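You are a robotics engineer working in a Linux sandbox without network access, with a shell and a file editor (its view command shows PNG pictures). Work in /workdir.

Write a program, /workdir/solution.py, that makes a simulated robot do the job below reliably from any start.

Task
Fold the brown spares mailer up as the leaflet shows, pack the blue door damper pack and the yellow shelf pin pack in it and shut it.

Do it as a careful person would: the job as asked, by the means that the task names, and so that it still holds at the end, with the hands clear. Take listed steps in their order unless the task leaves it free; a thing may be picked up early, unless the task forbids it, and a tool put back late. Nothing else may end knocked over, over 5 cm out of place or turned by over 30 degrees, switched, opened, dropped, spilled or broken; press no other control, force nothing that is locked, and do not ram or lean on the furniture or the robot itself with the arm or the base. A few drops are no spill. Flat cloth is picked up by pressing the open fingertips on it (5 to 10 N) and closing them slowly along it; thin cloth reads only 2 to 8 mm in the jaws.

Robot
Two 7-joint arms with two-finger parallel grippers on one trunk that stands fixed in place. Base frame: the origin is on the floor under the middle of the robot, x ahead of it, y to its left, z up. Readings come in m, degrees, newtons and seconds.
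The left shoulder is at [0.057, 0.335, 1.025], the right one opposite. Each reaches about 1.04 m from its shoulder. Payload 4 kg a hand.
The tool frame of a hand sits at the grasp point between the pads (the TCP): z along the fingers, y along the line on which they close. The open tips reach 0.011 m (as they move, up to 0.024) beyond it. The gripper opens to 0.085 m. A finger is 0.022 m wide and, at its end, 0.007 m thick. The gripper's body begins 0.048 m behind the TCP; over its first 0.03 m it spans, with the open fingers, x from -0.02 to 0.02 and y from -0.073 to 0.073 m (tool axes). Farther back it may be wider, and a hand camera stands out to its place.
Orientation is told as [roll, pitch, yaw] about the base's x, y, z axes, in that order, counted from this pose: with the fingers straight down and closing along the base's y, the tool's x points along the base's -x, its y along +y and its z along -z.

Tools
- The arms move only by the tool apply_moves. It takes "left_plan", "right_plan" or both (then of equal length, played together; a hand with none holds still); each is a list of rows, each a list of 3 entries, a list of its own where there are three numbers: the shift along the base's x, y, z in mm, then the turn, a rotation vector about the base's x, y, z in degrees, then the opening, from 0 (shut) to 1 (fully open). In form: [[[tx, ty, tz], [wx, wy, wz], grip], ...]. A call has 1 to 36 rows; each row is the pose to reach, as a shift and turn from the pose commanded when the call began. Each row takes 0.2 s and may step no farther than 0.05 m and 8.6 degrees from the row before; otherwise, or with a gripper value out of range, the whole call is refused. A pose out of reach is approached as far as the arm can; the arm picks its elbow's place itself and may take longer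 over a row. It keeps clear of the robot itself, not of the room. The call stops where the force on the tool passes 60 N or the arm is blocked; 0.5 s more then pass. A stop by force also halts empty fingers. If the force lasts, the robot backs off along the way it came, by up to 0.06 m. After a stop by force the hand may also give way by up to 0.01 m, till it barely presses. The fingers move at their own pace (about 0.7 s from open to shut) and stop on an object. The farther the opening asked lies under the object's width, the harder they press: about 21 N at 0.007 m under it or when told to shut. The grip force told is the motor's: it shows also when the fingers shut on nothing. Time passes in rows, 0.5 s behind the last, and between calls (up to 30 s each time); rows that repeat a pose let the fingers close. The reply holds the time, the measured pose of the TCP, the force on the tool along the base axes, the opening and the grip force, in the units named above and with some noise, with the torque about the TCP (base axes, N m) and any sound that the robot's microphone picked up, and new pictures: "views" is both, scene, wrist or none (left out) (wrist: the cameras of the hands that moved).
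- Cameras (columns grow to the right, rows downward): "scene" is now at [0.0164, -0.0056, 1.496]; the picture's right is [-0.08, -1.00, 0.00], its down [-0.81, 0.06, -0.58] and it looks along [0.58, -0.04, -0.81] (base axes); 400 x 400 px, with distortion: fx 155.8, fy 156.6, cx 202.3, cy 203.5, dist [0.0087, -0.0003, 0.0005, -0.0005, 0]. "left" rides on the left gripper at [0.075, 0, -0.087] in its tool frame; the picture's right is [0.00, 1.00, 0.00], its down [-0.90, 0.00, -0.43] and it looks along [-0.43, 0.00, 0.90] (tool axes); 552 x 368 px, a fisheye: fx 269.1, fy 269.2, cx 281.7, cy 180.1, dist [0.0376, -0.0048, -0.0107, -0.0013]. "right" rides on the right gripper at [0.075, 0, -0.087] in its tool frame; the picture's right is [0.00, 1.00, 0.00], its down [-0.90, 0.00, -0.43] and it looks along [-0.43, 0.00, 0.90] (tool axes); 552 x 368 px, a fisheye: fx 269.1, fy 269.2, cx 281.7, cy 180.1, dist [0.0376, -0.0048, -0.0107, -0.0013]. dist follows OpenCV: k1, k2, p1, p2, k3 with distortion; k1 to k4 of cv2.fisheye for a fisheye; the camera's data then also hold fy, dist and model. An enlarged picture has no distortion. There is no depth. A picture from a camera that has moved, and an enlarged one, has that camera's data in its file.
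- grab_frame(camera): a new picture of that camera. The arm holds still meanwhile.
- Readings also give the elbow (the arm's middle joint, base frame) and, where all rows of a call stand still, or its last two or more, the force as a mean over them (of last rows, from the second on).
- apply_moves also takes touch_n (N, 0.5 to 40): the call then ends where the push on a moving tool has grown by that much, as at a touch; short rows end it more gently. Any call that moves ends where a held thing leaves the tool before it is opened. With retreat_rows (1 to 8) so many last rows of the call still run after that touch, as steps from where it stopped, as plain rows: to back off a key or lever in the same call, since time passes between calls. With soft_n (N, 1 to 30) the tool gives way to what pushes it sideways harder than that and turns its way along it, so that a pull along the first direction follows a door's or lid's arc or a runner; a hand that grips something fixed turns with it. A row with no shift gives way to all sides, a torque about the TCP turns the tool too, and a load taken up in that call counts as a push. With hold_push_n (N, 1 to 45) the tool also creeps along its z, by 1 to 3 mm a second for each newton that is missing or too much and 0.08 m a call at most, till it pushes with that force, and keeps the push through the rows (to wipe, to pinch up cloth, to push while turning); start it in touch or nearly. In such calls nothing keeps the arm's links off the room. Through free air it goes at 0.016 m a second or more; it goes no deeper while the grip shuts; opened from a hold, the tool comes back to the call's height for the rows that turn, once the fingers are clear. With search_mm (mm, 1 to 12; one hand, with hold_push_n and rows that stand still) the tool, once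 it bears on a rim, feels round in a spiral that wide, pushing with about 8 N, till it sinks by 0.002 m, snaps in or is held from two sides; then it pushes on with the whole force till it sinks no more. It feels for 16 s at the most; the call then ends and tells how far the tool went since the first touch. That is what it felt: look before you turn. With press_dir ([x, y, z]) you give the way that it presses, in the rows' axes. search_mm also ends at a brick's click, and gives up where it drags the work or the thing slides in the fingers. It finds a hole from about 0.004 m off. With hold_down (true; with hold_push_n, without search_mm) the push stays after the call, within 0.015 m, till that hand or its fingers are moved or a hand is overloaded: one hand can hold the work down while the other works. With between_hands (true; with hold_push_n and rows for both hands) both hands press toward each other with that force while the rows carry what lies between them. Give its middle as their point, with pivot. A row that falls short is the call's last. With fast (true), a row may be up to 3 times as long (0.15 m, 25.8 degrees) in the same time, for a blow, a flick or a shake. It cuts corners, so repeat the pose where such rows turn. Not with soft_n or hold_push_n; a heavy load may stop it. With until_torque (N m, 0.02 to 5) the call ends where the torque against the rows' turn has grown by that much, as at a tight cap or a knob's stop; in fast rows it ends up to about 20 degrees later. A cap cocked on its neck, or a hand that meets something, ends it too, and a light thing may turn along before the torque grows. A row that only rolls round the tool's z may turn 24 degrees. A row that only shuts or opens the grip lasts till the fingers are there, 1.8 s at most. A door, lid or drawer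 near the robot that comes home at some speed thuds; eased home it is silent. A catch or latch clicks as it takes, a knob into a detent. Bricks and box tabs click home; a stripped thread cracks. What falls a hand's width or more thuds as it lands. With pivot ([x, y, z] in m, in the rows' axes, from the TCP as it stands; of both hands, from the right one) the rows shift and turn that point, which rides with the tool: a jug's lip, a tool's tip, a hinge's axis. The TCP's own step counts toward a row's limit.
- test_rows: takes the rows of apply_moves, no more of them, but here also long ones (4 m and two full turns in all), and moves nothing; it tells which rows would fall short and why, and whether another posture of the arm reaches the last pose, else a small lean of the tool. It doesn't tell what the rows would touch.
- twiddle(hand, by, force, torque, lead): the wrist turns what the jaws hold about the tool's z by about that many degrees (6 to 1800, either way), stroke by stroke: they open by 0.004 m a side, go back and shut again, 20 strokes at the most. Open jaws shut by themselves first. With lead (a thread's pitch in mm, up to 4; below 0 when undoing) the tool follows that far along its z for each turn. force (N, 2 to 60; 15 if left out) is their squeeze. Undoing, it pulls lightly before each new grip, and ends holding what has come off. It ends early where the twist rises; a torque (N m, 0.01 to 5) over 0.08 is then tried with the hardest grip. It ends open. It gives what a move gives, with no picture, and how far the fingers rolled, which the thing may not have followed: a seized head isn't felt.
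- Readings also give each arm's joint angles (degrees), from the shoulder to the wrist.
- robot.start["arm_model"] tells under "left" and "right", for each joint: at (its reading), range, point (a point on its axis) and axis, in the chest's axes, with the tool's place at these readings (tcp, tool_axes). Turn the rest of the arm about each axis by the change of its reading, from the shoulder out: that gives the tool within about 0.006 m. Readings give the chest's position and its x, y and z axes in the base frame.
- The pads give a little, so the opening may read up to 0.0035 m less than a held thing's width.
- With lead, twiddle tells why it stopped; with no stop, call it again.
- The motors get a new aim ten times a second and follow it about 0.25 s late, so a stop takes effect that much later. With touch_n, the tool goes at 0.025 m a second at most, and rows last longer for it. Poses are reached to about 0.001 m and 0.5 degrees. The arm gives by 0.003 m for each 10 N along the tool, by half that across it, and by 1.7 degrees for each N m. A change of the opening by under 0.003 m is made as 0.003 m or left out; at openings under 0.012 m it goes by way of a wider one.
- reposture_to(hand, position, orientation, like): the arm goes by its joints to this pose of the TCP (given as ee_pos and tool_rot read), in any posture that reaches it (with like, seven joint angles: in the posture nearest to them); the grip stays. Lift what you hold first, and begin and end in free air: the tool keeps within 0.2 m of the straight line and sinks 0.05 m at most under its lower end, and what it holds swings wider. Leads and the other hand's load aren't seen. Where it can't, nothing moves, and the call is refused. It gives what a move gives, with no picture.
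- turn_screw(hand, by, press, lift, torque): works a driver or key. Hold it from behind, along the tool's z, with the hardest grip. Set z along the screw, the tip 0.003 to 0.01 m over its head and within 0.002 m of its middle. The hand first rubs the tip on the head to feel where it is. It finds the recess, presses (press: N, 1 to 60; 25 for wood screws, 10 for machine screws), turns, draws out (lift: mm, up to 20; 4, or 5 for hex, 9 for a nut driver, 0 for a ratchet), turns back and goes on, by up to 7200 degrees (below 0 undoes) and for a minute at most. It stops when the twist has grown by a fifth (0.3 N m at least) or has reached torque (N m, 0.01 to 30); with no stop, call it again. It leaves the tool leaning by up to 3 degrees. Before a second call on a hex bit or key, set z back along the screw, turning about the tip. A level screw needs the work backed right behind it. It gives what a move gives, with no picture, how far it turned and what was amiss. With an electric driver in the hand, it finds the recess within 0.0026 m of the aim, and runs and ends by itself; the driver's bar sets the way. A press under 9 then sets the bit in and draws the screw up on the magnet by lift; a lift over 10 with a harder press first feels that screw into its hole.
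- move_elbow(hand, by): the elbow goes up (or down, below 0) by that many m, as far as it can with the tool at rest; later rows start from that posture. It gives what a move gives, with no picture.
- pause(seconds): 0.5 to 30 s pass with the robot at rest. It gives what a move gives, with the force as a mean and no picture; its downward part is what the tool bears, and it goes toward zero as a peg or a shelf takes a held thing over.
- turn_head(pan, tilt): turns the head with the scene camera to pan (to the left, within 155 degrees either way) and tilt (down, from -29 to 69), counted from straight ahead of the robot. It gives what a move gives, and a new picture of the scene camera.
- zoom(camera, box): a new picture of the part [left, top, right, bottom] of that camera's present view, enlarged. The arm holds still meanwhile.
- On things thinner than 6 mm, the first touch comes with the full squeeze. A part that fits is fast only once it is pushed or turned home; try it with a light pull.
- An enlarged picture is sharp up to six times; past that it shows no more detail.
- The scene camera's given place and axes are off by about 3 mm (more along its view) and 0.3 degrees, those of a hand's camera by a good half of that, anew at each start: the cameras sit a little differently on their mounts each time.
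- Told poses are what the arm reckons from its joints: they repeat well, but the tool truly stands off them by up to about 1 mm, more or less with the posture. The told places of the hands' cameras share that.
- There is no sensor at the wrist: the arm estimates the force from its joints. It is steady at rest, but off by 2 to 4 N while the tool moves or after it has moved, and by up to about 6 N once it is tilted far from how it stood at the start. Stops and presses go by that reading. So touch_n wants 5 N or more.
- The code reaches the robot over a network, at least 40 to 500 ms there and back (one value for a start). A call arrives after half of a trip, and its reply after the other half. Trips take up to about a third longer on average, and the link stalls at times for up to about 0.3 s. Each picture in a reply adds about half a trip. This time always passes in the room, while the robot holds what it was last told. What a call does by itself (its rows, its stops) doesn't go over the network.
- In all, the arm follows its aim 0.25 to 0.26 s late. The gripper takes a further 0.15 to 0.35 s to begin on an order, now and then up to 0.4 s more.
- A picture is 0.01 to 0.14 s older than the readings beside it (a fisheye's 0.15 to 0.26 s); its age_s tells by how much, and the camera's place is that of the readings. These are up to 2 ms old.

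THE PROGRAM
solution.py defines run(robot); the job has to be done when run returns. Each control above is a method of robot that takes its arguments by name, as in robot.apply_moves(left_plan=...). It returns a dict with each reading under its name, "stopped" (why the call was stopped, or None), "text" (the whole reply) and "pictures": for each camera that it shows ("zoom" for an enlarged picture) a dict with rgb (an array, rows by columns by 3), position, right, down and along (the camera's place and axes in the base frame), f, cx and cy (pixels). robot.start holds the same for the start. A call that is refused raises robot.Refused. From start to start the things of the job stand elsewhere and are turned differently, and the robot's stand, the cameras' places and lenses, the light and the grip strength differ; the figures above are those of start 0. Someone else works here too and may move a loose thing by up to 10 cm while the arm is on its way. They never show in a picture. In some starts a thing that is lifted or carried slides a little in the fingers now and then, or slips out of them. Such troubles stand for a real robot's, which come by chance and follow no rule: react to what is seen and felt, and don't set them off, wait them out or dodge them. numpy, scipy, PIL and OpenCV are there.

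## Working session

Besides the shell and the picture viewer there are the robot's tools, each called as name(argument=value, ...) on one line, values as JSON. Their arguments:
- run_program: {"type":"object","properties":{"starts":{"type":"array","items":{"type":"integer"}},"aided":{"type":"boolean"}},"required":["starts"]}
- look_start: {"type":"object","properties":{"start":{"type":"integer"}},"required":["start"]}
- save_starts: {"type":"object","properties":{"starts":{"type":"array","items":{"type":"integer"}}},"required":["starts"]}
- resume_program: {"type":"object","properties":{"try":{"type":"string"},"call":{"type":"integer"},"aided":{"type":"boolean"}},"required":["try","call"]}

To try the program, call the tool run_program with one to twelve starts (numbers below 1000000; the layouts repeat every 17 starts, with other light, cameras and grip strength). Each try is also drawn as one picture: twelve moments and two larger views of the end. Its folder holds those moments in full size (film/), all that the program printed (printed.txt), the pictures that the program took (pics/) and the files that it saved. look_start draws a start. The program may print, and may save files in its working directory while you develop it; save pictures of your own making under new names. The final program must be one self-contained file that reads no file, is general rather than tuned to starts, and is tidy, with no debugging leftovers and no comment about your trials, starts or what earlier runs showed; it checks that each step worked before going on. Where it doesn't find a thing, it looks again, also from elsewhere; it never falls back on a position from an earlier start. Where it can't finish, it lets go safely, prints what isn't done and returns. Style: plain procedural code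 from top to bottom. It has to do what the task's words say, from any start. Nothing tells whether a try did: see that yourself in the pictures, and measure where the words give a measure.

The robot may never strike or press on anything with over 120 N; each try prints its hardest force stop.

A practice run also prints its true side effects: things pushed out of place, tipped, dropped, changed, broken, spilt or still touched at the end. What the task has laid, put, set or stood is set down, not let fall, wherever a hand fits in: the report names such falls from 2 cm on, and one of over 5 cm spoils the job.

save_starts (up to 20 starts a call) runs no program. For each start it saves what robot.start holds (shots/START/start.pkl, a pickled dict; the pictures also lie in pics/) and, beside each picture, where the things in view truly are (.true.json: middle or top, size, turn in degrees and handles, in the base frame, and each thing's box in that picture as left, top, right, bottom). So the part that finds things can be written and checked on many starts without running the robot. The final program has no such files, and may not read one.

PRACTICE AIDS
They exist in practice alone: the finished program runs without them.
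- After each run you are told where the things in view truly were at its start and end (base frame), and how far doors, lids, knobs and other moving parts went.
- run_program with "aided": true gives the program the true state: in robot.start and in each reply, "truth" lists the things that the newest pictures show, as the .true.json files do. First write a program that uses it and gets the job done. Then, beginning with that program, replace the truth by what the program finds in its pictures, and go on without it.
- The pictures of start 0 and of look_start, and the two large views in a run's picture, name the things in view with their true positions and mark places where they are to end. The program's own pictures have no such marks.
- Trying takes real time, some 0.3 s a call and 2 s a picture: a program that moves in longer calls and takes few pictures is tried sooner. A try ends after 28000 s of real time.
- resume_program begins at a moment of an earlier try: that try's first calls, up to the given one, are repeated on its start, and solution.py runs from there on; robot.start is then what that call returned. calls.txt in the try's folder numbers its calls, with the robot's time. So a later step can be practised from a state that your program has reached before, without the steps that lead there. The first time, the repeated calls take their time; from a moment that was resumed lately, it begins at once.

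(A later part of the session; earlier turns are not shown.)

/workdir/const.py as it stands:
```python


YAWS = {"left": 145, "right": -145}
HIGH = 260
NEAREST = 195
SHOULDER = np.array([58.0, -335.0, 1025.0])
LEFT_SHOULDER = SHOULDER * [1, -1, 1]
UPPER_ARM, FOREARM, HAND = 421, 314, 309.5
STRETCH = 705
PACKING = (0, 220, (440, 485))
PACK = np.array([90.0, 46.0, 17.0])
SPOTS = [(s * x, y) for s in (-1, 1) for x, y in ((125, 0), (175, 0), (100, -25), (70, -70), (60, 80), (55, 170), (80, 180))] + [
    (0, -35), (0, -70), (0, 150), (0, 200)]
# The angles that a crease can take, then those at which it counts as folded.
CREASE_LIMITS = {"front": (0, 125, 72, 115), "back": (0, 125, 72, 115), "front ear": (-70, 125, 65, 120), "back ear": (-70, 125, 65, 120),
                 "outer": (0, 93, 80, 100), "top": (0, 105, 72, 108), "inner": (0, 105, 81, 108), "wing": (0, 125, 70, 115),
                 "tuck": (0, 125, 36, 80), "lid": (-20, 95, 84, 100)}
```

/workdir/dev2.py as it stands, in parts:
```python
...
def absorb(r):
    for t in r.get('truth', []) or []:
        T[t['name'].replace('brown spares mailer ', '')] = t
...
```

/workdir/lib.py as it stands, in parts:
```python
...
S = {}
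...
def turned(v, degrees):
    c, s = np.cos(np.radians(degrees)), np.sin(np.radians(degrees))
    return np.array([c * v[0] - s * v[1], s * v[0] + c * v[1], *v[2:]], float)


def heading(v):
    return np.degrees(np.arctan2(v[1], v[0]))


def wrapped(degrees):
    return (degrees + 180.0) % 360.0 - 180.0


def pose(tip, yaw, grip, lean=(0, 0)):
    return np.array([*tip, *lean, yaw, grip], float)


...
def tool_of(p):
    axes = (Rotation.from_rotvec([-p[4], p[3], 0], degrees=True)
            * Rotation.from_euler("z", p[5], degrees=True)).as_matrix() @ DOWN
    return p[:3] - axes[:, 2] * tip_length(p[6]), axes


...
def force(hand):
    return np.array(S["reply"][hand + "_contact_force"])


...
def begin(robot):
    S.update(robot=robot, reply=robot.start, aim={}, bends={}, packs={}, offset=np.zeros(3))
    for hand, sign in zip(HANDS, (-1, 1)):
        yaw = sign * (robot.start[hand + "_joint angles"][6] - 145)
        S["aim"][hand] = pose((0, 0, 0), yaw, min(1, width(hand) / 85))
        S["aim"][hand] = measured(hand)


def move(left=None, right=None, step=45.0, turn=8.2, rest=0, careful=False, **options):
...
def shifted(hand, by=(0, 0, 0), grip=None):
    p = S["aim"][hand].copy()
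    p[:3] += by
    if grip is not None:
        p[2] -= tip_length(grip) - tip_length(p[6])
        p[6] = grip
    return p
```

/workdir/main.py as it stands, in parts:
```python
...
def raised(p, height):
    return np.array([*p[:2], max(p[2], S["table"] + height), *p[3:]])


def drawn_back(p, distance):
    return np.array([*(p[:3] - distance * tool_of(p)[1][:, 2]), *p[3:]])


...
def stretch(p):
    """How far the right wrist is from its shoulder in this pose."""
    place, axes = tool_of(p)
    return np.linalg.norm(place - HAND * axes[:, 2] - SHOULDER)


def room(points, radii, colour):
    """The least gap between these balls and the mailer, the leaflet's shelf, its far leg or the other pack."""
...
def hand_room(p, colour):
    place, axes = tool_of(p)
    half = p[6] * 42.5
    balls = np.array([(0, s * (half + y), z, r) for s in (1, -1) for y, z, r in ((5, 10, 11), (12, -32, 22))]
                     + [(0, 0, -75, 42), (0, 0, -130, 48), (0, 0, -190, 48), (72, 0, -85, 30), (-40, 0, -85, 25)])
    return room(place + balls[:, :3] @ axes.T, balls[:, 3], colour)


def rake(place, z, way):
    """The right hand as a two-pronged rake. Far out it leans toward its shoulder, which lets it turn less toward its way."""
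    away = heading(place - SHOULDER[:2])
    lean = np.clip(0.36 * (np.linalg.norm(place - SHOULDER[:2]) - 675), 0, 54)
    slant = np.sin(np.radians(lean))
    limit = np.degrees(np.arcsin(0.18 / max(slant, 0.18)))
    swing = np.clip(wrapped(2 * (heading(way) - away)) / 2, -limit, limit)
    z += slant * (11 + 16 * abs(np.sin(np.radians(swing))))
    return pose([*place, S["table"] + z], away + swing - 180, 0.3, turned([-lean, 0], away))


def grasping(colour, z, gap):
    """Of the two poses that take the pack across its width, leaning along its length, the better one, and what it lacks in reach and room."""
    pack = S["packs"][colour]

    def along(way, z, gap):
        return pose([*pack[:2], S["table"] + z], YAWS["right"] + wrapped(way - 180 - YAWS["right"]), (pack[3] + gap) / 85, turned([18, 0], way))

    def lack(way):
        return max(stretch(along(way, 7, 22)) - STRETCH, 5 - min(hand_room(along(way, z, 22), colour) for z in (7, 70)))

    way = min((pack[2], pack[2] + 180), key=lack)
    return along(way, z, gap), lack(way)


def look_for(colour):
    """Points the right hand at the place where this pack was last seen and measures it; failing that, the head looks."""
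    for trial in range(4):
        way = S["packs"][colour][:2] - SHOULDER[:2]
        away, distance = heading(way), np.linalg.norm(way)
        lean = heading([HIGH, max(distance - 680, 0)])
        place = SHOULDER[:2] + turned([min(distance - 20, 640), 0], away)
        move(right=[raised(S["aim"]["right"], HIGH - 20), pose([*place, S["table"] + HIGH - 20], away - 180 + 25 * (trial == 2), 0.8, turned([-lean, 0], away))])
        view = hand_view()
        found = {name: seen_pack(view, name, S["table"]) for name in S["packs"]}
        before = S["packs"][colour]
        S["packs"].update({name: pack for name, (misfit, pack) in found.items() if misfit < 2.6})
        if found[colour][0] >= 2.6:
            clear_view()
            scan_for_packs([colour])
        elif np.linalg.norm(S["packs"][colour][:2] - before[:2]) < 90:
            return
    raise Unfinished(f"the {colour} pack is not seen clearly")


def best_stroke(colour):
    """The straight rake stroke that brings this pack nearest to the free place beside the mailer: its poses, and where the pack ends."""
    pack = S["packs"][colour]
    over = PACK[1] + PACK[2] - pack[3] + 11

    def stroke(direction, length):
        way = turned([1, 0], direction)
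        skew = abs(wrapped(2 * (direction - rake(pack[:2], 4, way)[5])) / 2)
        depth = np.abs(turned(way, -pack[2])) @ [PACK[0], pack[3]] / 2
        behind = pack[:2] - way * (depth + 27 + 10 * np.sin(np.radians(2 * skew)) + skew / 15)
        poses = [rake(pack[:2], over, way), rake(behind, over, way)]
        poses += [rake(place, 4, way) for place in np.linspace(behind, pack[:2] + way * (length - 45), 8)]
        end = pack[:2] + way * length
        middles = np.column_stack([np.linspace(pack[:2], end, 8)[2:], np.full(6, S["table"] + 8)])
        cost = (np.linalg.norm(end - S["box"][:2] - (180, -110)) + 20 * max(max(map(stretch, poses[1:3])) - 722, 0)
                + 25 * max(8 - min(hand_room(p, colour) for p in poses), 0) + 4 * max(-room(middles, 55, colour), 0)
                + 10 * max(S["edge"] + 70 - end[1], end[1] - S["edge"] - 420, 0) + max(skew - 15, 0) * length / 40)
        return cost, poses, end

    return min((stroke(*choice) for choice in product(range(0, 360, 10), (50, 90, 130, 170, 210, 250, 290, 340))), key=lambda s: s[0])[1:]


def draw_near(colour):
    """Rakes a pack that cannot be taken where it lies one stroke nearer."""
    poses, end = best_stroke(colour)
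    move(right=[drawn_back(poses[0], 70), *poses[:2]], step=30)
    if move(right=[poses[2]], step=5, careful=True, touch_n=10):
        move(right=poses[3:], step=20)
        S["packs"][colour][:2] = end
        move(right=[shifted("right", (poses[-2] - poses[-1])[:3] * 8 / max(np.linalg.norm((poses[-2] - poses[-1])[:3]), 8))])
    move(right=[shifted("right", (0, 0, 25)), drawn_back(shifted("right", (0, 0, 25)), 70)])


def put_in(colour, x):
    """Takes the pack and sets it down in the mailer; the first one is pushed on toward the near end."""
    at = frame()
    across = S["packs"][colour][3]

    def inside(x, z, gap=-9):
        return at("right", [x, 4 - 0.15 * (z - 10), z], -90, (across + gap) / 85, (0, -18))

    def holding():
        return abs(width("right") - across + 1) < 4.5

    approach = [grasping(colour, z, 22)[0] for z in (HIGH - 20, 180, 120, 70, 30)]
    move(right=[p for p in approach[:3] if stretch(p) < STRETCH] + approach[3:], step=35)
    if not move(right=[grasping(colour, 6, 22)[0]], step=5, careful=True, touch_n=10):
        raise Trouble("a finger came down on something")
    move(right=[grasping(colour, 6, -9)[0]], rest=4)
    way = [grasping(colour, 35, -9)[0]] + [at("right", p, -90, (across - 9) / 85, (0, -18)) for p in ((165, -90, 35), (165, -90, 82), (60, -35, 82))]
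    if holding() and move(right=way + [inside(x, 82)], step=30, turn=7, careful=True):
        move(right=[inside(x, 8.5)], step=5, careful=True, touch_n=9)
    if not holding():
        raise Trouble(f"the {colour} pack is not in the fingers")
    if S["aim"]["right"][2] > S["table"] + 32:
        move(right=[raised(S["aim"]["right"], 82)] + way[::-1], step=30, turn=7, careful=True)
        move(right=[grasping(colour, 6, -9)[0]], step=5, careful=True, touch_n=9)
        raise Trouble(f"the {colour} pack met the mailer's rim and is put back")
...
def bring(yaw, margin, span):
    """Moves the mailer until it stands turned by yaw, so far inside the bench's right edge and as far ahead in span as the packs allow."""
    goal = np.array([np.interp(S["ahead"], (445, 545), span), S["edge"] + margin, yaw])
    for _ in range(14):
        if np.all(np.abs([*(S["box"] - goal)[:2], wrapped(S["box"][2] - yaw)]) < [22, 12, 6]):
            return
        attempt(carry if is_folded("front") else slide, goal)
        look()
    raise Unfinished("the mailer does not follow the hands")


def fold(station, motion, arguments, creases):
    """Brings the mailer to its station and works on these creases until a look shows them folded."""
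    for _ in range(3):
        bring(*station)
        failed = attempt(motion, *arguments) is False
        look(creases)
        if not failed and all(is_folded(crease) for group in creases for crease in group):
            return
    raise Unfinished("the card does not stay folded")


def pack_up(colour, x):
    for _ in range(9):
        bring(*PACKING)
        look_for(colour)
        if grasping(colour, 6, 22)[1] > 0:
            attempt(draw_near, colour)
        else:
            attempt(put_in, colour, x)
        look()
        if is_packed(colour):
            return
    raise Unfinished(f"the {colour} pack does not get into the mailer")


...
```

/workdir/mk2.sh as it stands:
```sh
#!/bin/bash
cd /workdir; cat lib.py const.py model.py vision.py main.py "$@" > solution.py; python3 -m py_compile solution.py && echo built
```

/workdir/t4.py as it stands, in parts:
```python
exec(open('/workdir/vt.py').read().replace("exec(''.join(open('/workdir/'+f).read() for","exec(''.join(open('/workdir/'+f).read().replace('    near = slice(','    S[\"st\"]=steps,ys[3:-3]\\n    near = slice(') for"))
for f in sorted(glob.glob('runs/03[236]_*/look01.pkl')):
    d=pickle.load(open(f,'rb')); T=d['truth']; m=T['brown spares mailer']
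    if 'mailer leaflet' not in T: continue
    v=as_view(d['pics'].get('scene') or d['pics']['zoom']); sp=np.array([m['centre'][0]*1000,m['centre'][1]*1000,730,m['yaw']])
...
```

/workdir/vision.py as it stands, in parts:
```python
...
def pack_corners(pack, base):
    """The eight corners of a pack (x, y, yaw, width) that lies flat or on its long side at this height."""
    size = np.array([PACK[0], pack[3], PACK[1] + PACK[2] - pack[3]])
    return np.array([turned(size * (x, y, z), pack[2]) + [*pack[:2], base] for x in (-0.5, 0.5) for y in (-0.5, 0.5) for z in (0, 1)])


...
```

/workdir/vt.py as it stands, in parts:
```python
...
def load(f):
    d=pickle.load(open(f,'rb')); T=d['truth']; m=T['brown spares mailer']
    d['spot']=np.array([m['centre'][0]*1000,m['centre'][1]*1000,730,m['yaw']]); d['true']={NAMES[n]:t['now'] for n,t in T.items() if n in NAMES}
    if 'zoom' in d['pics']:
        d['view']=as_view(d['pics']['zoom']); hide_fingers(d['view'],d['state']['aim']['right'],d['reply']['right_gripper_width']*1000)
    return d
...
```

```bash
cd /workdir && cp main.py main_036b.py && python3 - <<'E'
s=open('main.py').read()
a=s.index('def grasping('); b=s.index('def look_for(')
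s=s[:a]+'''def astride_pack(pack, way, z, gap):
    """The pose that takes a pack across its width, leaning along its length toward way."""
    return pose([*pack[:2], S["table"] + z], YAWS["right"] + wrapped(way - 180 - YAWS["right"]), (pack[3] + gap) / 85, turned([18, 0], way))


def best_grasp(colour, pack):
    """What the better of the two grasps of a pack lacks in reach or room, and the way that it leans."""
    def lack(way):
        poses = [astride_pack(pack, way, z, 22) for z in (7, 70)]
        return max(stretch(poses[0]) - STRETCH, 5 - min(hand_room(p, colour) for p in poses))

    return min((lack(way), way) for way in (pack[2], pack[2] + 180))


'''+s[b:]
a=s.index('def best_stroke('); b=s.index('def draw_near(')
s=s[:a]+'''def best_stroke(colour):
    """The straight rake stroke that best brings this pack round the mailer to the free place on its right: its poses, and where the pack ends."""
    pack = S["packs"][colour]
    over = PACK[1] + PACK[2] - pack[3] + 11
    free = np.array([S["box"][0] + 170, S["edge"] + 90])
    farthest = max(np.linalg.norm(pack[:2] - SHOULDER[:2]), 720)

    def stroke(direction, length):
        way = turned([1, 0], direction)
        skew = abs(wrapped(2 * (direction - rake(pack[:2], 4, way)[5])) / 2)
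        depth = np.abs(turned(way, -pack[2])) @ [PACK[0], pack[3]] / 2
        behind = pack[:2] - way * (depth + 27 + 10 * np.sin(np.radians(2 * skew)) + skew / 15)
        poses = [rake(pack[:2], over, way), rake(behind, over, way)]
        poses += [rake(place, 4, way) for place in np.linspace(behind, pack[:2] + way * (length - 45), 8)]
        end = pack[:2] + way * length
        middles = np.column_stack([np.linspace(pack[:2], end, 8)[2:], np.full(6, S["table"] + 8)])
        cornered = min(S["box"][0] + 250 - end[0], end[1] - S["box"][1] + 40)
        cost = (np.linalg.norm(end - free) + 3 * max(cornered, 0) + 2 * np.clip(best_grasp(colour, [*end, *pack[2:]])[0] + 10, 0, 40)
                + 20 * max(max(map(stretch, poses)) - 722, np.linalg.norm(end - SHOULDER[:2]) - farthest, 0)
                + 25 * max(8 - min(hand_room(p, colour) for p in poses), 0) + 4 * max(-room(middles, 55, colour), 0)
                + 10 * max(S["edge"] + 75 - end[1], end[1] - S["edge"] - 420, 0) + max(skew - 15, 0) * length / 60)
        return cost, poses, end

    return min((stroke(*choice) for choice in product(range(0, 360, 10), (50, 90, 130, 170, 210, 250, 290, 340))), key=lambda s: s[0])[1:]


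'''+s[b:]
s=s.replace('''    across = S["packs"][colour][3]

''','''    pack = S["packs"][colour]
    across, lean = pack[3], best_grasp(colour, pack)[1]

    def outside(z, gap=-9):
        return astride_pack(pack, lean, z, gap)

''')
s=s.replace("grasping(colour, z, 22)[0]","outside(z, 22)").replace("grasping(colour, 6, 22)[0]","outside(6, 22)").replace("grasping(colour, 6, -9)[0]","outside(6)").replace("grasping(colour, 35, -9)[0]","outside(35)")
s=s.replace("if grasping(colour, 6, 22)[1] > 0:",'if best_grasp(colour, S["packs"][colour])[0] > 0:')
s=s.replace("    for _ in range(9):\n        bring(*PACKING)","    for _ in range(14):\n        bring(*PACKING)")
open('main.py','w').write(s)
E
grep -n grasping main.py
cat > t3.py <<'E'
import json,glob,time,sys
exec(''.join(open('/workdir/'+f).read() for f in ('lib.py','const.py','model.py','vision.py','main.py')))
np.set_printoptions(precision=0,suppress=True)
rng=np.random.default_rng(int(sys.argv[1])); jit=float(sys.argv[2])
def prongs(p):
    place,ax=tool_of(p); return [(p[:3]+ax[:,1]*s*y+ax[:,0]*x)[:2] for s in (1,-1) for y in (12.75,19.75) for x in (-8,8)]
def push(pack,poses,mu):
    pack=pack.copy(); M=np.diag([1,1,1/29**2]); half=np.array([45,23.])
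    for a,b in zip(poses[:-1],poses[1:]):
        n=max(int(np.linalg.norm((b-a)[:2])),1); old=prongs(a)
        for k in range(1,n+1):
            new=prongs(a+(b-a)*k/n)
            for _ in range(2):
              for q,o in zip(new,old):
                l=turned(q-pack[:2],-pack[2]); d=half-np.abs(l)
                if d.min()>0:
                    i=d.argmin(); nrm=np.zeros(2); nrm[i]=-np.sign(l[i]); tan=np.array([-nrm[1],nrm[0]])
                    J=np.array([[1,0,-l[1]],[0,1,l[0]]]); f=np.linalg.solve(J@M@J.T,turned(q-o,-pack[2])+1e-6*nrm)
                    fn=max(f@nrm,1e-9); f=nrm+tan*np.clip(f@tan/fn,-mu,mu); v=M@J.T@f; v*=d[i]/max((J@v)@nrm,.2)
                    pack[:2]+=turned(v[:2],pack[2]); pack[2]+=np.degrees(v[2])
            old=new
    return pack
lay=[int(a) for a in sys.argv[3:]] or range(17)
for s in lay:
    T={}
    for f in glob.glob(f'/workdir/shots/{s}/pics/*.true.json'):
        T.update({t['name']:t for t in json.load(open(f))['things']})
    S.update(table=730,edge=T['mailer leaflet']['centre'][1]*1000-532)
    S['packs']={c:np.array([*np.array(t['centre'][:2])*1000,t['yaw'],46.]) for c in ('blue','yellow') for n,t in T.items() if n.startswith(c)}
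    S['ahead']=np.clip(min(pack_corners(p,0)[:,0].min() for p in S['packs'].values())-235,425,545)
    for p in S['packs'].values():
        p[:2]+=turned([jit*rng.random(),0],360*rng.random()); p[2]+=jit*rng.normal()/3; p[1]=np.clip(p[1],S['edge']+40,S['edge']+415); p[0]=min(p[0],920)
    S['box']=np.array([np.interp(S['ahead'],(445,545),PACKING[2]),S['edge']+220,0])+rng.uniform(-1,1,3)*[10,8,3]; out=f"{s} e{S['edge']:.0f} X{S['box'][0]:.0f}"
    E=np.array([0,S['edge'],0])
    for c in ('blue','yellow'):
        out+=f" | {c[0]}{S['packs'][c][:3]-E}"
        for k in range(8):
            if best_grasp(c,S['packs'][c])[0]<=0: out+=' ok'; break
            t=time.time(); poses,end=best_stroke(c); dt=time.time()-t; S['packs'][c]=push(S['packs'][c],poses[2:],.5)
            r=min(hand_room(p,c) for p in poses); st=max(map(stretch,poses)); d=np.linalg.norm(S['packs'][c][:2]-end)
            out+=f" >{S['packs'][c][:2]-E[:2]}"+(f"r{r:.0f}" if r<5 else '')+(f"s{st:.0f}" if st>724 else '')+(f"d{d:.0f}" if d>35 else '')
        else: out+=' FAIL'
        S['packs'][c][:2]=S['box'][:2]
    print(out.replace('.','').replace('[ ','[').replace('  ',' '),flush=True)
print(dt)
E
python3 t3.py 0 0
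```

```text
0 e-297 X466 | b[825 200 65] >[711 76]d70 ok | y[783 412 -158] >[730 397] >[691 367] ok
1 e-198 X479 | b[833 81 18] ok | y[846 261 117] >[669 104] ok
2 e-246 X466 | b[779 84 175] ok | y[853 288 -100] >[759 140]d134 ok
3 e-298 X485 | b[830 376 -4] >[750 360] >[657 187]r3 >[663 111] ok | y[820 120 151] >[674 140]d54 ok
4 e-198 X442 | b[808 83  9] ok | y[727 318 38] >[602 210]d108 >[570 93] ok
5 e-248 X469 | b[797 103 -73] >[641 109] ok | y[786 243 80] >[715 83]d64 ok
6 e-248 X476 | b[915 299 126] >[669 85]s729 ok | y[811 399 -5] >[727 394] >[616 186]r-19 ok
7 e-99 X449 | b[856 225 -97] >[599 125]s725 ok | y[768 83 146] >[625 127]d52 ok
8 e-199 X490 | b[819  91 -114] >[663 85] ok | y[895 310 84] >[896 241] >[746 207] >[677 113] >[646 93] ok
9 e-148 X488 | b[826 67 34] >[701 39]d71 ok | y[908 177 -155] >[664 93]s735 ok
10 e-199 X493 | b[831 188 -137] >[702 60]d58 ok | y[851 364 -56] >[648 109]s734 ok
11 e-198 X449 | b[767 153 105] >[621 97] ok | y[730 409 147] >[689 414] >[582 105]r-30 ok
12 e-145 X485 | b[812 53 27] ok | y[820 240 -14] >[635 92] ok
13 e-249 X480 | b[873 81 60] >[677 74] ok | y[896 277 142] >[654 144] ok
14 e-249 X481 | b[837 221 -88] >[692 89] ok | y[885 385  2] >[850 423] >[804 446] >[755 425]r-3 >[719 413] >[695 192]r-36d134 ok
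15 e-199 X464 | b[798 141 166] >[649 134]d52 ok | y[842 304 -152] >[707 226]d153 ok
16 e-199 X464 | b[810 168 -29] >[656 165]d82 ok | y[802 266 -17] >[646 88] ok
0.9914603233337402
```

```bash
cd /workdir && python3 - <<'E'
s=open('main.py').read()
s=s.replace('''def rake(place, z, way):
    """The right hand as a two-pronged rake. Far out it leans toward its shoulder, which lets it turn less toward its way."""''','''def rake(place, z, way, slope):
    """The right hand as a two-pronged rake. Far out it leans toward its shoulder by slope degrees a mm, and so can turn less toward its way."""''')
s=s.replace("np.clip(0.36 * (np.linalg.norm(place","np.clip(slope * (np.linalg.norm(place")
s=s.replace("def stroke(direction, length):","def stroke(direction, length, slope):")
s=s.replace("rake(pack[:2], 4, way)[5]","rake(pack[:2], 4, way, slope)[5]")
s=s.replace("[rake(pack[:2], over, way), rake(behind, over, way)]","[rake(pack[:2], over, way, slope), rake(behind, over, way, slope)]")
s=s.replace("[rake(place, 4, way) for","[rake(place, 4, way, slope) for")
s=s.replace('''+ 10 * max(S["edge"] + 75 - end[1], end[1] - S["edge"] - 420, 0) + max(skew - 15, 0) * length / 60)''','''+ 10 * max(S["edge"] + 75 - end[1], 0) + 2 * max(end[1] - S["edge"] - 320, 0) + max(skew - 15, 0) * length / 50)''')
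s=s.replace('''    return min((stroke(*choice) for choice in product(range(0, 360, 10), (50, 90, 130, 170, 210, 250, 290, 340))), key=lambda s: s[0])[1:]''','''    choices = product(range(0, 360, 10), (50, 90, 130, 170, 210, 250, 290, 340), (0.18, 0.36))
    return min((stroke(*choice) for choice in choices), key=lambda s: s[0])[1:]''')
open('main.py','w').write(s)
E
python3 t3.py 0 0 > a.txt & python3 t3.py 1 100 > b.txt; wait; cat a.txt b.txt
```

```text
0 e-297 X466 | b[825 200 65] >[713 77]d72 ok | y[783 412 -158] >[729 400] >[682 369] ok
1 e-198 X479 | b[833 81 18] ok | y[846 261 117] >[669 105] ok
2 e-246 X466 | b[779 84 175] ok | y[853 288 -100] >[765 145]d141 ok
3 e-298 X485 | b[830 376 -4] >[714 351]d40 >[705 173]r-1d95 ok | y[820 120 151] >[674 140]d54 ok
4 e-198 X442 | b[808 83  9] ok | y[727 318 38] >[599 202]d101 >[575 119] ok
5 e-248 X469 | b[797 103 -73] >[641 109] ok | y[786 243 80] >[721 87]d71 ok
6 e-248 X476 | b[915 299 126] >[667 87]s728 ok | y[811 399 -5] >[695 374]d40 >[666 353] >[641 327] >[694 172]r-7d109 ok
7 e-99 X449 | b[856 225 -97] >[599 124]s725 ok | y[768 83 146] >[625 127]d52 ok
8 e-199 X490 | b[819  91 -114] >[663 85] ok | y[895 310 84] >[896 241] >[744 207] >[673 115] >[650 87] ok
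9 e-148 X488 | b[826 67 34] >[684 46]d56 ok | y[908 177 -155] >[664 93]s735 ok
10 e-199 X493 | b[831 188 -137] >[704 60]d59 ok | y[851 364 -56] >[647 109]s734 ok
11 e-198 X449 | b[767 153 105] >[621 97] ok | y[730 409 147] >[684 416] >[647 415] >[610 414]r4 >[495 309]r-3 >[611 304]r-16 ok
12 e-145 X485 | b[812 53 27] ok | y[820 240 -14] >[635 93] ok
13 e-249 X480 | b[873 81 60] >[677 75] ok | y[896 277 142] >[654 144] ok
14 e-249 X481 | b[837 221 -88] >[691 90] ok | y[885 385  2] >[850 423] >[804 446] >[755 425]r-3 >[719 413] >[683 413] >[646 416]r3 >[479 312]r0 >[635 306]r-19 FAIL
15 e-199 X464 | b[798 141 166] >[649 134]d52 ok | y[842 304 -152] >[699 217]d142 ok
16 e-199 X464 | b[810 168 -29] >[656 166]d82 ok | y[802 266 -17] >[645 89] ok
3.6648635864257812
0 e-297 X470 | b[874 184 76] >[654 98] ok | y[747 415 -143] >[692 399] ok
1 e-198 X484 | b[833 78 36] >[691 34]d53 ok | y[854 229 101] >[652 105] ok
2 e-246 X473 | b[777 104 175] ok | y[825 291 -66] >[679 105] ok
3 e-298 X483 | b[845 399  3] >[725 390]d35 >[691 378] >[657 366] ok | y[812 112 138] >[657 90] ok
4 e-198 X435 | b[757 96 15] ok | y[766 267 15] >[625 182]d109 ok
5 e-248 X468 | b[798 52 -90] >[645 83] ok | y[753 168 91] >[655 105] ok
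6 e-248 X468 | b[920 293 156] >[791 96]s730 >[654 140]d55 ok | y[725 414 -15] >[676 422]r5 >[570 113]r-30 ok
7 e-99 X450 | b[839 307 -113] >[863 262] >[821 275] >[752 110]s730d96 >[646 56]r-0d38 ok | y[790 40 91] >[646 102] ok
8 e-199 X493 | b[783  68 -106] >[668 86] ok | y[920 277 35] >[923 226] >[908 179] >[737 173]d102 ok
9 e-148 X481 | b[844 142 -6] >[665 158]r-2d60 ok | y[911 171 -176] >[658 121]s734 ok
10 e-199 X488 | b[817 199 -140] >[623 97] ok | y[828 376 -131] >[605 109]r-1s731 ok
11 e-198 X441 | b[708 180 134] ok | y[753 350 188] >[612 113] ok
12 e-145 X469 | b[811 77  4] ok | y[822 214 14] >[652 173]d65 ok
13 e-249 X484 | b[809 99 82] >[653 96] ok | y[884 194 60] >[755 91]d108 ok
14 e-249 X490 | b[833 241 -116] >[737 96]d66 ok | y[857 370 20] >[698 306]s733d137 ok
15 e-199 X465 | b[850 111 134] >[656 83] ok | y[886 327 -188] >[878 287] >[663 113] ok
16 e-199 X471 | b[788 243 -37] >[661 94]r-0 ok | y[833 308 -56] >[661 92] ok
2.2925965785980225
```

```bash
cd /workdir && cat > e22.py <<'E'


def run(robot):
    begin(robot); absorb(robot.start)
    paths = {}
    for hand, y, yaw in (("left", 350, 180), ("right", -350, -60)):
        top = shifted(hand, (0, 0, max(1170 - S["aim"][hand][2], 0)))
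        paths[hand] = [top, pose([440, y, 1170], yaw, 0)]
    move(**paths, careful=True)
    S['table'] = 730
    def truth(c):
        absorb(robot.turn_head(pan=0, tilt=45))
        t = [x for n, x in T.items() if n.startswith(c)][0]
        return np.array([t['centre'][0] * 1000, t['centre'][1] * 1000, t['yaw'], t['centre'][2] * 1000, t['tilt']])
    for c, lean, grip, by, depth in (('yellow', 35, 0.1, (0, -70), 8), ('yellow', 35, 0.1, (-50, -50), 14), ('blue', 20, 0.1, (-70, 0), 8), ('blue', 0, 0.1, (0, 60), 8), ('blue', 0, 0.1, (-40, -40), 3)):
        p = truth(c); away = heading(p[:2] - SHOULDER[:2])
        def at(xy, z):
            return pose([*xy, 747 + z + 11 * np.sin(np.radians(lean))], away - 180, grip, turned([-lean, 0], away))
        spot = p[:2] + turned([11 * np.cos(np.radians(lean)), 0], away) * (lean > 0)
        move(right=[drawn_back(at(spot, 10), 200), drawn_back(at(spot, 10), 60), at(spot, 8)], careful=True)
        move(right=[at(spot, -depth)], step=4, rest=2, careful=True); f0 = force('right')
        move(right=[at(spot + by, -depth)], step=12, careful=True); f1 = force('right')
        move(right=[at(spot + by, 12), drawn_back(at(spot + by, 12), 150)], careful=True)
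        q = truth(c); print(c, lean, by, 'F', f0, f1, 'from', p, 'moved', q - p)
E
./mk2.sh dev2.py e22.py
```

```text
built
```

run_program(starts=[11], aided=true)

```text
start 11: the program ran to its end; ended at 63 s after 34 calls; force stops 0; side effects: none; picture: runs/037_start11/film.png
truly, at the start (base frame, m): brown spares mailer middle [0.506, -0.071, 0.731], turned -27.0 degrees; blue door damper pack middle [0.767, -0.045, 0.738], turned 105.0 degrees; brown spares mailer inside top [0.507, -0.067, 0.733], turned -27.0 degrees; yellow shelf pin pack middle [0.73, 0.211, 0.738], turned 147.0 degrees; mailer leaflet middle [0.55, 0.334, 0.987], turned 0.0 degrees; brown spares mailer right front ear middle [0.57, -0.198, 0.731], turned to -0.0 degrees (shut 90.0, open 0.0); brown spares mailer left lid wing middle [0.49, 0.129, 0.731], turned to 0.0 degrees (shut 90.0, open 0.0); brown spares mailer front wall middle [0.467, -0.147, 0.731], turned to 0.0 degrees (shut 90.0, open 0.0); brown spares mailer right outer wall middle [0.615, -0.126, 0.731], turned to -0.0 degrees (shut 90.0, open 0.0); brown spares mailer tuck flap middle [0.618, 0.154, 0.731], turned to -0.0 degrees (shut 90.0, open 0.0); brown spares mailer right wall top middle [0.645, -0.141, 0.731], turned to 0.0 degrees (shut 90.0, open 0.0); brown spares mailer right inner wall middle [0.674, -0.155, 0.731], turned to 0.0 degrees (shut 90.0, open 0.0); brown spares mailer lid middle [0.582, 0.082, 0.731], turned to -0.0 degrees (shut 90.0, open 0.0); brown spares mailer left back ear middle [0.441, 0.056, 0.731], turned to 0.0 degrees (shut 90.0, open 0.0); brown spares mailer back wall middle [0.544, 0.006, 0.731], turned to -0.0 degrees (shut 90.0, open 0.0); brown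 spares mailer left front ear middle [0.365, -0.095, 0.731], turned to -0.0 degrees (shut 90.0, open 0.0)
truly, at the end (base frame, m): brown spares mailer middle [0.426, -0.14, 0.732], turned -28.0 degrees; blue door damper pack middle [0.661, -0.025, 0.738], turned 102.0 degrees; brown spares mailer inside top [0.428, -0.136, 0.733], turned -28.0 degrees; yellow shelf pin pack middle [0.68, 0.104, 0.738], turned 149.0 degrees; brown spares mailer right lid wing middle [0.598, -0.037, 0.732], turned to -0.0 degrees (shut 90.0, open 0.0); brown spares mailer right back ear middle [0.567, -0.118, 0.732], turned to 0.0 degrees (shut 90.0, open 0.0); brown spares mailer lid middle [0.506, 0.011, 0.732], turned to 0.0 degrees (shut 90.0, open 0.0); brown spares mailer tuck flap middle [0.544, 0.082, 0.732], turned to -0.0 degrees (shut 90.0, open 0.0); mailer leaflet middle [0.55, 0.334, 0.987], turned 0.0 degrees; brown spares mailer back wall middle [0.467, -0.063, 0.732], turned to -0.0 degrees (shut 90.0, open 0.0); brown spares mailer right wall top middle [0.564, -0.212, 0.732], turned to 0.0 degrees (shut 90.0, open 0.0); brown spares mailer right outer wall middle [0.535, -0.197, 0.732], turned to -0.0 degrees (shut 90.0, open 0.0); brown spares mailer right inner wall middle [0.593, -0.228, 0.732], turned to 0.0 degrees (shut 90.0, open 0.0); brown spares mailer left lid wing middle [0.415, 0.06, 0.732], turned to 0.0 degrees (shut 90.0, open 0.0); brown spares mailer left back ear middle [0.364, -0.011, 0.732], turned to 0.0 degrees (shut 90.0, open 0.0); brown spares mailer right front ear middle [0.488, -0.268, 0.732], turned to 0.0 degrees (shut 90.0, open 0.0)
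truly, parts that move: brown spares mailer right front ear turns from 90 (shut) to 0 (open) degrees: -0 at the start, -0 to -0 on the way, 0 at the end; brown spares mailer left lid wing turns from 90 (shut) to 0 (open) degrees: 0 at the start, 0 to 0 on the way, 0 at the end; brown spares mailer front wall turns from 90 (shut) to 0 (open) degrees: 0 at the start, 0 to 0 on the way, 0 at the end; brown spares mailer right outer wall turns from 90 (shut) to 0 (open) degrees: -0 at the start, -0 to -0 on the way, -0 at the end; brown spares mailer tuck flap turns from 90 (shut) to 0 (open) degrees: -0 at the start, -0 to -0 on the way, -0 at the end; brown spares mailer right wall top turns from 90 (shut) to 0 (open) degrees: 0 at the start, 0 to 0 on the way, 0 at the end; brown spares mailer right inner wall turns from 90 (shut) to 0 (open) degrees: 0 at the start, 0 to 0 on the way, 0 at the end; brown spares mailer lid turns from 90 (shut) to 0 (open) degrees: -0 at the start, -0 to -0 on the way, 0 at the end
yellow 35 (0, -70) F [-1.8 -0.7  8.4] [1.3 0.  4.9] from [730. 211. 147. 738.   0.] moved [  2. -69.  -1.   0.   0.]
yellow 35 (-50, -50) F [-2.5 -3.2 12.5] [ 5.9  1.9 10.2] from [732. 142. 146. 738.   0.] moved [-49. -48.  -1.   0.   0.]
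blue 20 (-70, 0) F [-0.3  0.7  8.8] [3.6 2.  8.2] from [767. -45. 105. 738.   0.] moved [-69.   0.  -2.   0.   0.]
blue 0 (0, 60) F [-2.5  2.7 10.1] [ 0.6  1.1 11.2] from [698. -45. 103. 738.   0.] moved [ 1. 58. -1.  0.  0.]
blue 0 (-40, -40) F [-0.9  0.3  3.4] [3.8 3.7 6.2] from [699.  13. 102. 738.   0.] moved [-38. -38.   0.   0.   0.]
```

```bash
cd /workdir
python3 - <<'E'
s=open('main.py').read()
a=s.index('def rake('); b=s.index('def astride_pack(')
s=s[:a]+s[b:]
a=s.index('def best_stroke('); b=s.index('def put_in(')
s=s[:a]+'''def best_drag(colour):
    """The poses, fingertips on the pack, that take it the freest way to a place where it can be grasped."""
    pack = S["packs"][colour]
    top = S["table"] + PACK[1] + PACK[2] - pack[3]
    away = heading(pack[:2] - SHOULDER[:2])

    def crowding(places):
        return max(60 - room(np.column_stack([places, np.full(len(places), S["table"] + 8)]), 0, colour), 0)

    def unfitness(end):
        return max(best_grasp(colour, [*end, *pack[2:]])[0], -25) + crowding([end]) + 0.02 * np.linalg.norm(end - pack[:2])

    def drag(end, bulge, lean, swing, spin):
        via = [max((pack[0] + end[0]) / 2, pack[0] + bulge), (pack[1] + 2 * end[1]) / 3]
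        places = np.vstack([np.linspace(pack[:2], via, 5), np.linspace(via, end, 4)[1:]])
        z = top + 11 * np.sin(np.radians(lean))
        poses = [pose([*place, z], away + swing + spin - 180, 0.1, turned([-lean, 0], away + swing)) for place in places]
        cost = (unfit[end] + 0.5 * crowding(places[2:]) + 3 * max(max(map(stretch, poses)) - 712, 0)
                + 3 * max(18 - min(hand_room(p, colour, 2) for p in poses), 0) + 0.05 * (lean + swing - spin))
        return cost, poses

    unfit = {end: unfitness(end) for end in product(S["box"][0] + np.arange(100, 320, 20), S["edge"] + np.arange(70, 330, 20))}
    holds = [(lean, swing, spin) for lean, swing, spin in product(range(0, 57, 8), (0, 25), (0, -60)) if lean < 45 or not spin]
    return min((drag(end, bulge, *hold) for end in sorted(unfit, key=unfit.get)[:24:3] for bulge in (-300, 0, 60) for hold in holds),
               key=lambda d: d[0])[1]


def draw_near(colour):
    """Presses the fingertips on a pack that cannot be taken where it lies and drags it to a better place."""
    poses = best_drag(colour)

    def lifted(p, by):
        return p + [0, 0, by, 0, 0, 0, 0]

    move(right=[raised(drawn_back(poses[0], 60), 160), drawn_back(lifted(poses[0], 10), 60), lifted(poses[0], 10)], step=30)
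    move(right=[lifted(poses[0], -9)], step=4, rest=2)
    move(right=[lifted(p, -9) for p in poses[1:]], step=14)
    S["packs"][colour][:2] = poses[-1][:2]
    move(right=[lifted(poses[-1], 15), drawn_back(lifted(poses[-1], 15), 60)], step=20)


'''+s[b:]
s=s.replace("hand_room(p, colour, 2)","hand_room(p, colour)")
s=s.replace("    for _ in range(14):\n        bring(*PACKING)","    for _ in range(9):\n        bring(*PACKING)")
open('main.py','w').write(s)
t=open('t3.py').read()
a=t.index('def prongs'); b=t.index('lay=')
t=t[:a]+t[b:]
t=t.replace("poses,end=best_stroke(c); dt=time.time()-t; S['packs'][c]=push(S['packs'][c],poses[2:],.5)","poses=best_drag(c); end=poses[-1][:2]; dt=time.time()-t; S['packs'][c][:2]=end")
t=t.replace("""(f"r{r:.0f}" if r<5 else '')+(f"s{st:.0f}" if st>724 else '')+(f"d{d:.0f}" if d>35 else '')""","""f" v{poses[4][0]:.0f} l{np.hypot(*poses[0][3:5]):.0f} r{r:.0f} s{st:.0f} g{best_grasp(c,S['packs'][c])[0]:.0f}" """).replace("range(8)","range(3)")
open('t3.py','w').write(t)
E
python3 t3.py 0 0 > a.txt & python3 t3.py 1 100 > b.txt; wait; cat a.txt b.txt
```

```text
0 e-297 X466 | b[825 200 65] >[766 190] v795 l24 r98 s668 g-25 ok | y[783 412 -158] >[746 270] v764 l48 r23 s608 g-52 ok
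1 e-198 X479 | b[833 81 18] ok | y[846 261 117] >[679 130] v762 l32 r55 s706 g-28 ok
2 e-246 X466 | b[779 84 175] ok | y[853 288 -100] >[706 210] v779 l32 r34 s703 g-43 ok
3 e-298 X485 | b[830 376 -4] >[745 290] v787 l32 r27 s699 g-30 ok | y[820 120 151] >[785 110] v802 l16 r137 s688 g-37 ok
4 e-198 X442 | b[808 83  9] ok | y[727 318 38] >[702 290] v714 l24 r55 s674 g-32 ok
5 e-248 X469 | b[797 103 -73] >[709 90] v753 l16 r75 s673 g-26 ok | y[786 243 80] >[709 250] v747 l16 r54 s709 g-28 ok
6 e-248 X476 | b[915 299 126] >[716 150] v815 l48 r44 s694 g-26 ok | y[811 399 -5] >[736 250] v773 l40 r23 s682 g-31 ok
7 e-99 X449 | b[856 225 -97] >[649 170] v753 l40 r27 s708 g-29 ok | y[768 83 146] >[709 70] v739 l16 r142 s688 g-31 ok
8 e-199 X490 | b[819  91 -114] >[750 90] v785 l16 r120 s704 g-40 ok | y[895 310 84] >[690 150] v793 l48 r27 s702 g-35 ok
9 e-148 X488 | b[826 67 34] >[788 70] v807 l24 r77 s674 g-28 ok | y[908 177 -155] >[768 130] v838 l40 r99 s711 g-28 ok
10 e-199 X493 | b[831 188 -137] >[773 150] v802 l24 r104 s703 g-28 ok | y[851 364 -56] >[653 130] v752 l48 r27 s691 g-28 ok
11 e-198 X449 | b[767 153 105] >[689 130] v728 l16 r85 s676 g-26 ok | y[730 409 147] >[689 210] v709 l40 r18 s652 g-27 ok
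12 e-145 X485 | b[812 53 27] ok | y[820 240 -14] >[745 110] v783 l32 r104 s698 g-32 ok
13 e-249 X480 | b[873 81 60] >[780 90] v826 l24 r138 s697 g-27 ok | y[896 277 142] >[720 190] v808 l40 r36 s699 g-31 ok
14 e-249 X481 | b[837 221 -88] >[701 210] v769 l24 r23 s702 g-29 ok | y[885 385  2] >[761 210] v823 l48 r49 s706 g-35 ok
15 e-199 X464 | b[798 141 166] >[764 130] v781 l16 r106 s700 g-31 ok | y[842 304 -152] >[744 230] v793 l40 r49 s685 g-28 ok
16 e-199 X464 | b[810 168 -29] >[744 130] v777 l24 r56 s676 g-29 ok | y[802 266 -17] >[724 190] v763 l24 r75 s711 g-33 ok
1.7487895488739014
0 e-297 X470 | b[874 184 76] >[750 170] v812 l24 r86 s711 g-28 ok | y[747 415 -143] >[750 270] v807 l48 r21 s587 g-45 ok
1 e-198 X484 | b[833 78 36] >[784 70] v809 l24 r86 s670 g-43 ok | y[854 229 101] >[684 170] v769 l32 r22 s700 g-27 ok
2 e-246 X473 | b[777 104 175] ok | y[825 291 -66] >[673 170] v749 l32 r30 s679 g-30 ok
3 e-298 X483 | b[845 399  3] >[763 230] v804 l40 r26 s686 g-28 ok | y[812 112 138] >[783 90] v797 l16 r149 s678 g-27 ok
4 e-198 X435 | b[757 96 15] ok | y[766 267 15] >[735 230] v750 l24 r97 s680 g-32 ok
5 e-248 X468 | b[798 52 -90] >[648 70] v723 l8 r42 s709 g-54 ok | y[753 168 91] >[708 170] v730 l8 r89 s696 g-35 ok
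6 e-248 X468 | b[920 293 156] >[748 190] v834 l48 r59 s696 g-28 ok | y[725 414 -15] >[728 250] v726 l48 r32 s620 g-26 ok
7 e-99 X450 | b[839 307 -113] >[690 190] v765 l48 r41 s705 g-24 ok | y[790 40 91] >[690 70] v740 l16 r125 s692 g-38 ok
8 e-199 X493 | b[783  68 -106] >[753 70] v768 l8 r143 s709 g-28 ok | y[920 277 35] >[753 210] v836 l48 r39 s710 g-28 ok
9 e-148 X481 | b[844 142 -6] >[701 90] v772 l32 r24 s676 g-34 ok | y[911 171 -176] >[781 90] v846 l40 r129 s711 g-26 ok
10 e-199 X488 | b[817 199 -140] >[768 170] v792 l24 r96 s695 g-28 ok | y[828 376 -131] >[728 230] v778 l40 r29 s711 g-35 ok
11 e-198 X441 | b[708 180 134] ok | y[753 350 188] >[701 270] v727 l32 r36 s673 g-34 ok
12 e-145 X469 | b[811 77  4] ok | y[822 214 14] >[729 190] v776 l32 r63 s688 g-30 ok
13 e-249 X484 | b[809 99 82] >[744 90] v777 l16 r61 s683 g-28 ok | y[884 194 60] >[764 170] v824 l32 r73 s695 g-28 ok
14 e-249 X490 | b[833 241 -116] >[750 190] v792 l24 r72 s706 g-30 ok | y[857 370 20] >[750 230] v804 l40 r39 s706 g-38 ok
15 e-199 X465 | b[850 111 134] >[745 70] v798 l24 r136 s695 g-28 ok | y[886 327 -188] >[745 190] v816 l48 r63 s703 g-25 ok
16 e-199 X471 | b[788 243 -37] >[711 170] v749 l24 r47 s688 g-26 ok | y[833 308 -56] >[691 130] v762 l40 r59 s679 g-31 ok
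2.208432674407959
```

```bash
cd /workdir && for r in 036_start21 036_start25; do grep -E "put_in|look_for" runs/$r/log.txt | awk '{print $1}' | while read n; do grep "^$n " runs/$r/joints.txt | sed 's/^\([0-9]*\) l .* r \[/\1 r [/' | tr -s ' '; done | sed -n '1,14p'; echo; done
```

```text
240 r [ 676 -157 963 -22 -6 -164] el [ 321 -395 1348] j [-12 40 -51 80 43 54 -29]
242 r [ 801 -116 970 -18 -3 1] el [ 438 -289 1206] j [ 8 65 -65 25 64 86 151]
243 r [ 807 -115 761 -18 -2 8] el [ 471 -328 1116] j [ 2 78 -62 43 72 66 146]
244 r [ 807 -114 736 -18 -2 8] el [ 473 -327 1104] j [ 2 80 -61 44 72 64 145]
245 r [ 806 -114 740 -18 -2 8] el [ 473 -329 1108] j [ 1 79 -61 44 72 64 145]
246 r [ 662 -85 765 -7 -12 -154] el [ 432 -364 1218] j [ -4 63 -48 72 44 51 -20]
247 r [ 375 16 813 0 -18 -269] el [ 287 -260 1372] j [ 19 35 -27 113 3 24 -131]
248 r [ 376 28 739 0 -18 -269] el [ 327 -217 1329] j [ 24 44 -21 114 4 13 -131]
249 r [ 376 29 739 0 -18 -269] el [ 328 -216 1329] j [ 24 44 -21 114 4 13 -131]
250 r [ 376 21 782 0 -18 -269] el [ 307 -244 1354] j [ 20 39 -26 114 6 19 -134]
251 r [ 422 20 787 0 -18 -269] el [ 326 -256 1342] j [ 17 41 -26 106 6 25 -130]
252 r [ 389 28 742 0 -18 -269] el [ 331 -225 1329] j [ 22 44 -22 112 5 15 -131]
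253 r [ 393 -36 987 0 0 -269] el [ 208 -273 1415] j [ 23 22 -26 88 10 72 -140]
256 r [ 592 25 963 -23 -16 -146] el [ 313 -319 1361] j [ 4 38 -50 86 45 46 -33]

231 r [ 675 -154 963 -24 -7 -163] el [ 304 -373 1365] j [ -8 37 -42 82 35 48 -25]
239 r [ 653 -100 962 0 0 -158] el [ 392 -276 1278] j [ 10 54 -37 40 29 92 -11]
241 r [ 698 -91 759 -3 -18 -281] el [ 432 -312 1220] j [ 4 63 -22 60 3 52 -116]
242 r [ 698 -90 735 -3 -18 -281] el [ 439 -310 1207] j [ 4 65 -21 60 3 49 -115]
243 r [ 698 -91 740 -3 -18 -281] el [ 437 -311 1210] j [ 4 64 -21 61 3 50 -115]
244 r [ 472 12 812 0 -18 -270] el [ 333 -272 1340] j [ 13 42 -26 97 4 35 -125]
245 r [ 471 23 739 0 -18 -270] el [ 368 -244 1299] j [ 17 50 -23 98 4 25 -124]
246 r [ 472 24 738 0 -18 -270] el [ 368 -243 1298] j [ 17 50 -23 98 4 25 -124]
247 r [ 472 17 781 0 -18 -270] el [ 350 -261 1322] j [ 14 45 -26 98 5 30 -126]
248 r [ 518 16 785 0 -18 -270] el [ 367 -265 1305] j [ 13 49 -25 89 5 37 -122]
249 r [ 485 23 741 1 -18 -270] el [ 372 -251 1296] j [ 15 50 -24 96 6 28 -125]
250 r [ 490 -41 985 0 0 -270] el [ 267 -254 1383] j [ 22 32 -21 72 11 78 -132]
253 r [ 628 -32 965 -40 -22 -152] el [ 227 -280 1408] j [ 18 25 -12 108 71 4 -68]
261 r [ 642 -61 964 -40 -19 -155] el [ 256 -334 1397] j [ 1 28 -33 106 78 15 -70]
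```

```bash
cd /workdir && python3 - <<'E'
s=open('main.py').read()
s=s.replace('''    return pose([*pack[:2], S["table"] + z], YAWS["right"] + wrapped(way - 180 - YAWS["right"]), (pack[3] + gap) / 85, turned([18, 0], way))''','''    middle = heading(pack[:2] - SHOULDER[:2]) - 160
    return pose([*pack[:2], S["table"] + z], middle + wrapped(way - 180 - middle), (pack[3] + gap) / 85, turned([18, 0], way))''')
open('main.py','w').write(s)
E
./mk2.sh dev2.py dev3.py; python3 -m pyflakes solution.py 2>&1 | head; python3 t3.py 0 0 11 14; cat > und.py <<'E'
import ast,builtins,sys
src=open(sys.argv[1]).read(); t=ast.parse(src)
stored={n.id for n in ast.walk(t) if isinstance(n,ast.Name) and isinstance(n.ctx,ast.Store)}|{n.name for n in ast.walk(t) if isinstance(n,(ast.FunctionDef,ast.ClassDef))}|{a.arg for n in ast.walk(t) if isinstance(n,ast.arguments) for a in n.args+n.kwonlyargs+[x for x in (n.vararg,n.kwarg) if x]}|{(a.asname or a.name) for n in ast.walk(t) if isinstance(n,(ast.Import,ast.ImportFrom)) for a in n.names}|{n.name for n in ast.walk(t) if isinstance(n,ast.ExceptHandler)}
used={n.id for n in ast.walk(t) if isinstance(n,ast.Name) and isinstance(n.ctx,ast.Load)}
print('undefined',used-stored-set(dir(builtins))); print('unused',stored-used)
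E
python3 und.py solution.py
```

```text
built
python3.13: No module named pyflakes
11 e-198 X442 | b[767 153 105] >[682 150] v725 l16 r81 s676 g-27 ok | y[730 409 147] >[682 210] v706 l40 r18 s652 g-30 ok
14 e-249 X479 | b[837 221 -88] >[719 150] v778 l24 r70 s702 g-27 ok | y[885 385  2] >[739 230] v812 l48 r37 s706 g-34 ok
2.44907283782959
undefined set()
unused {'_'}
```

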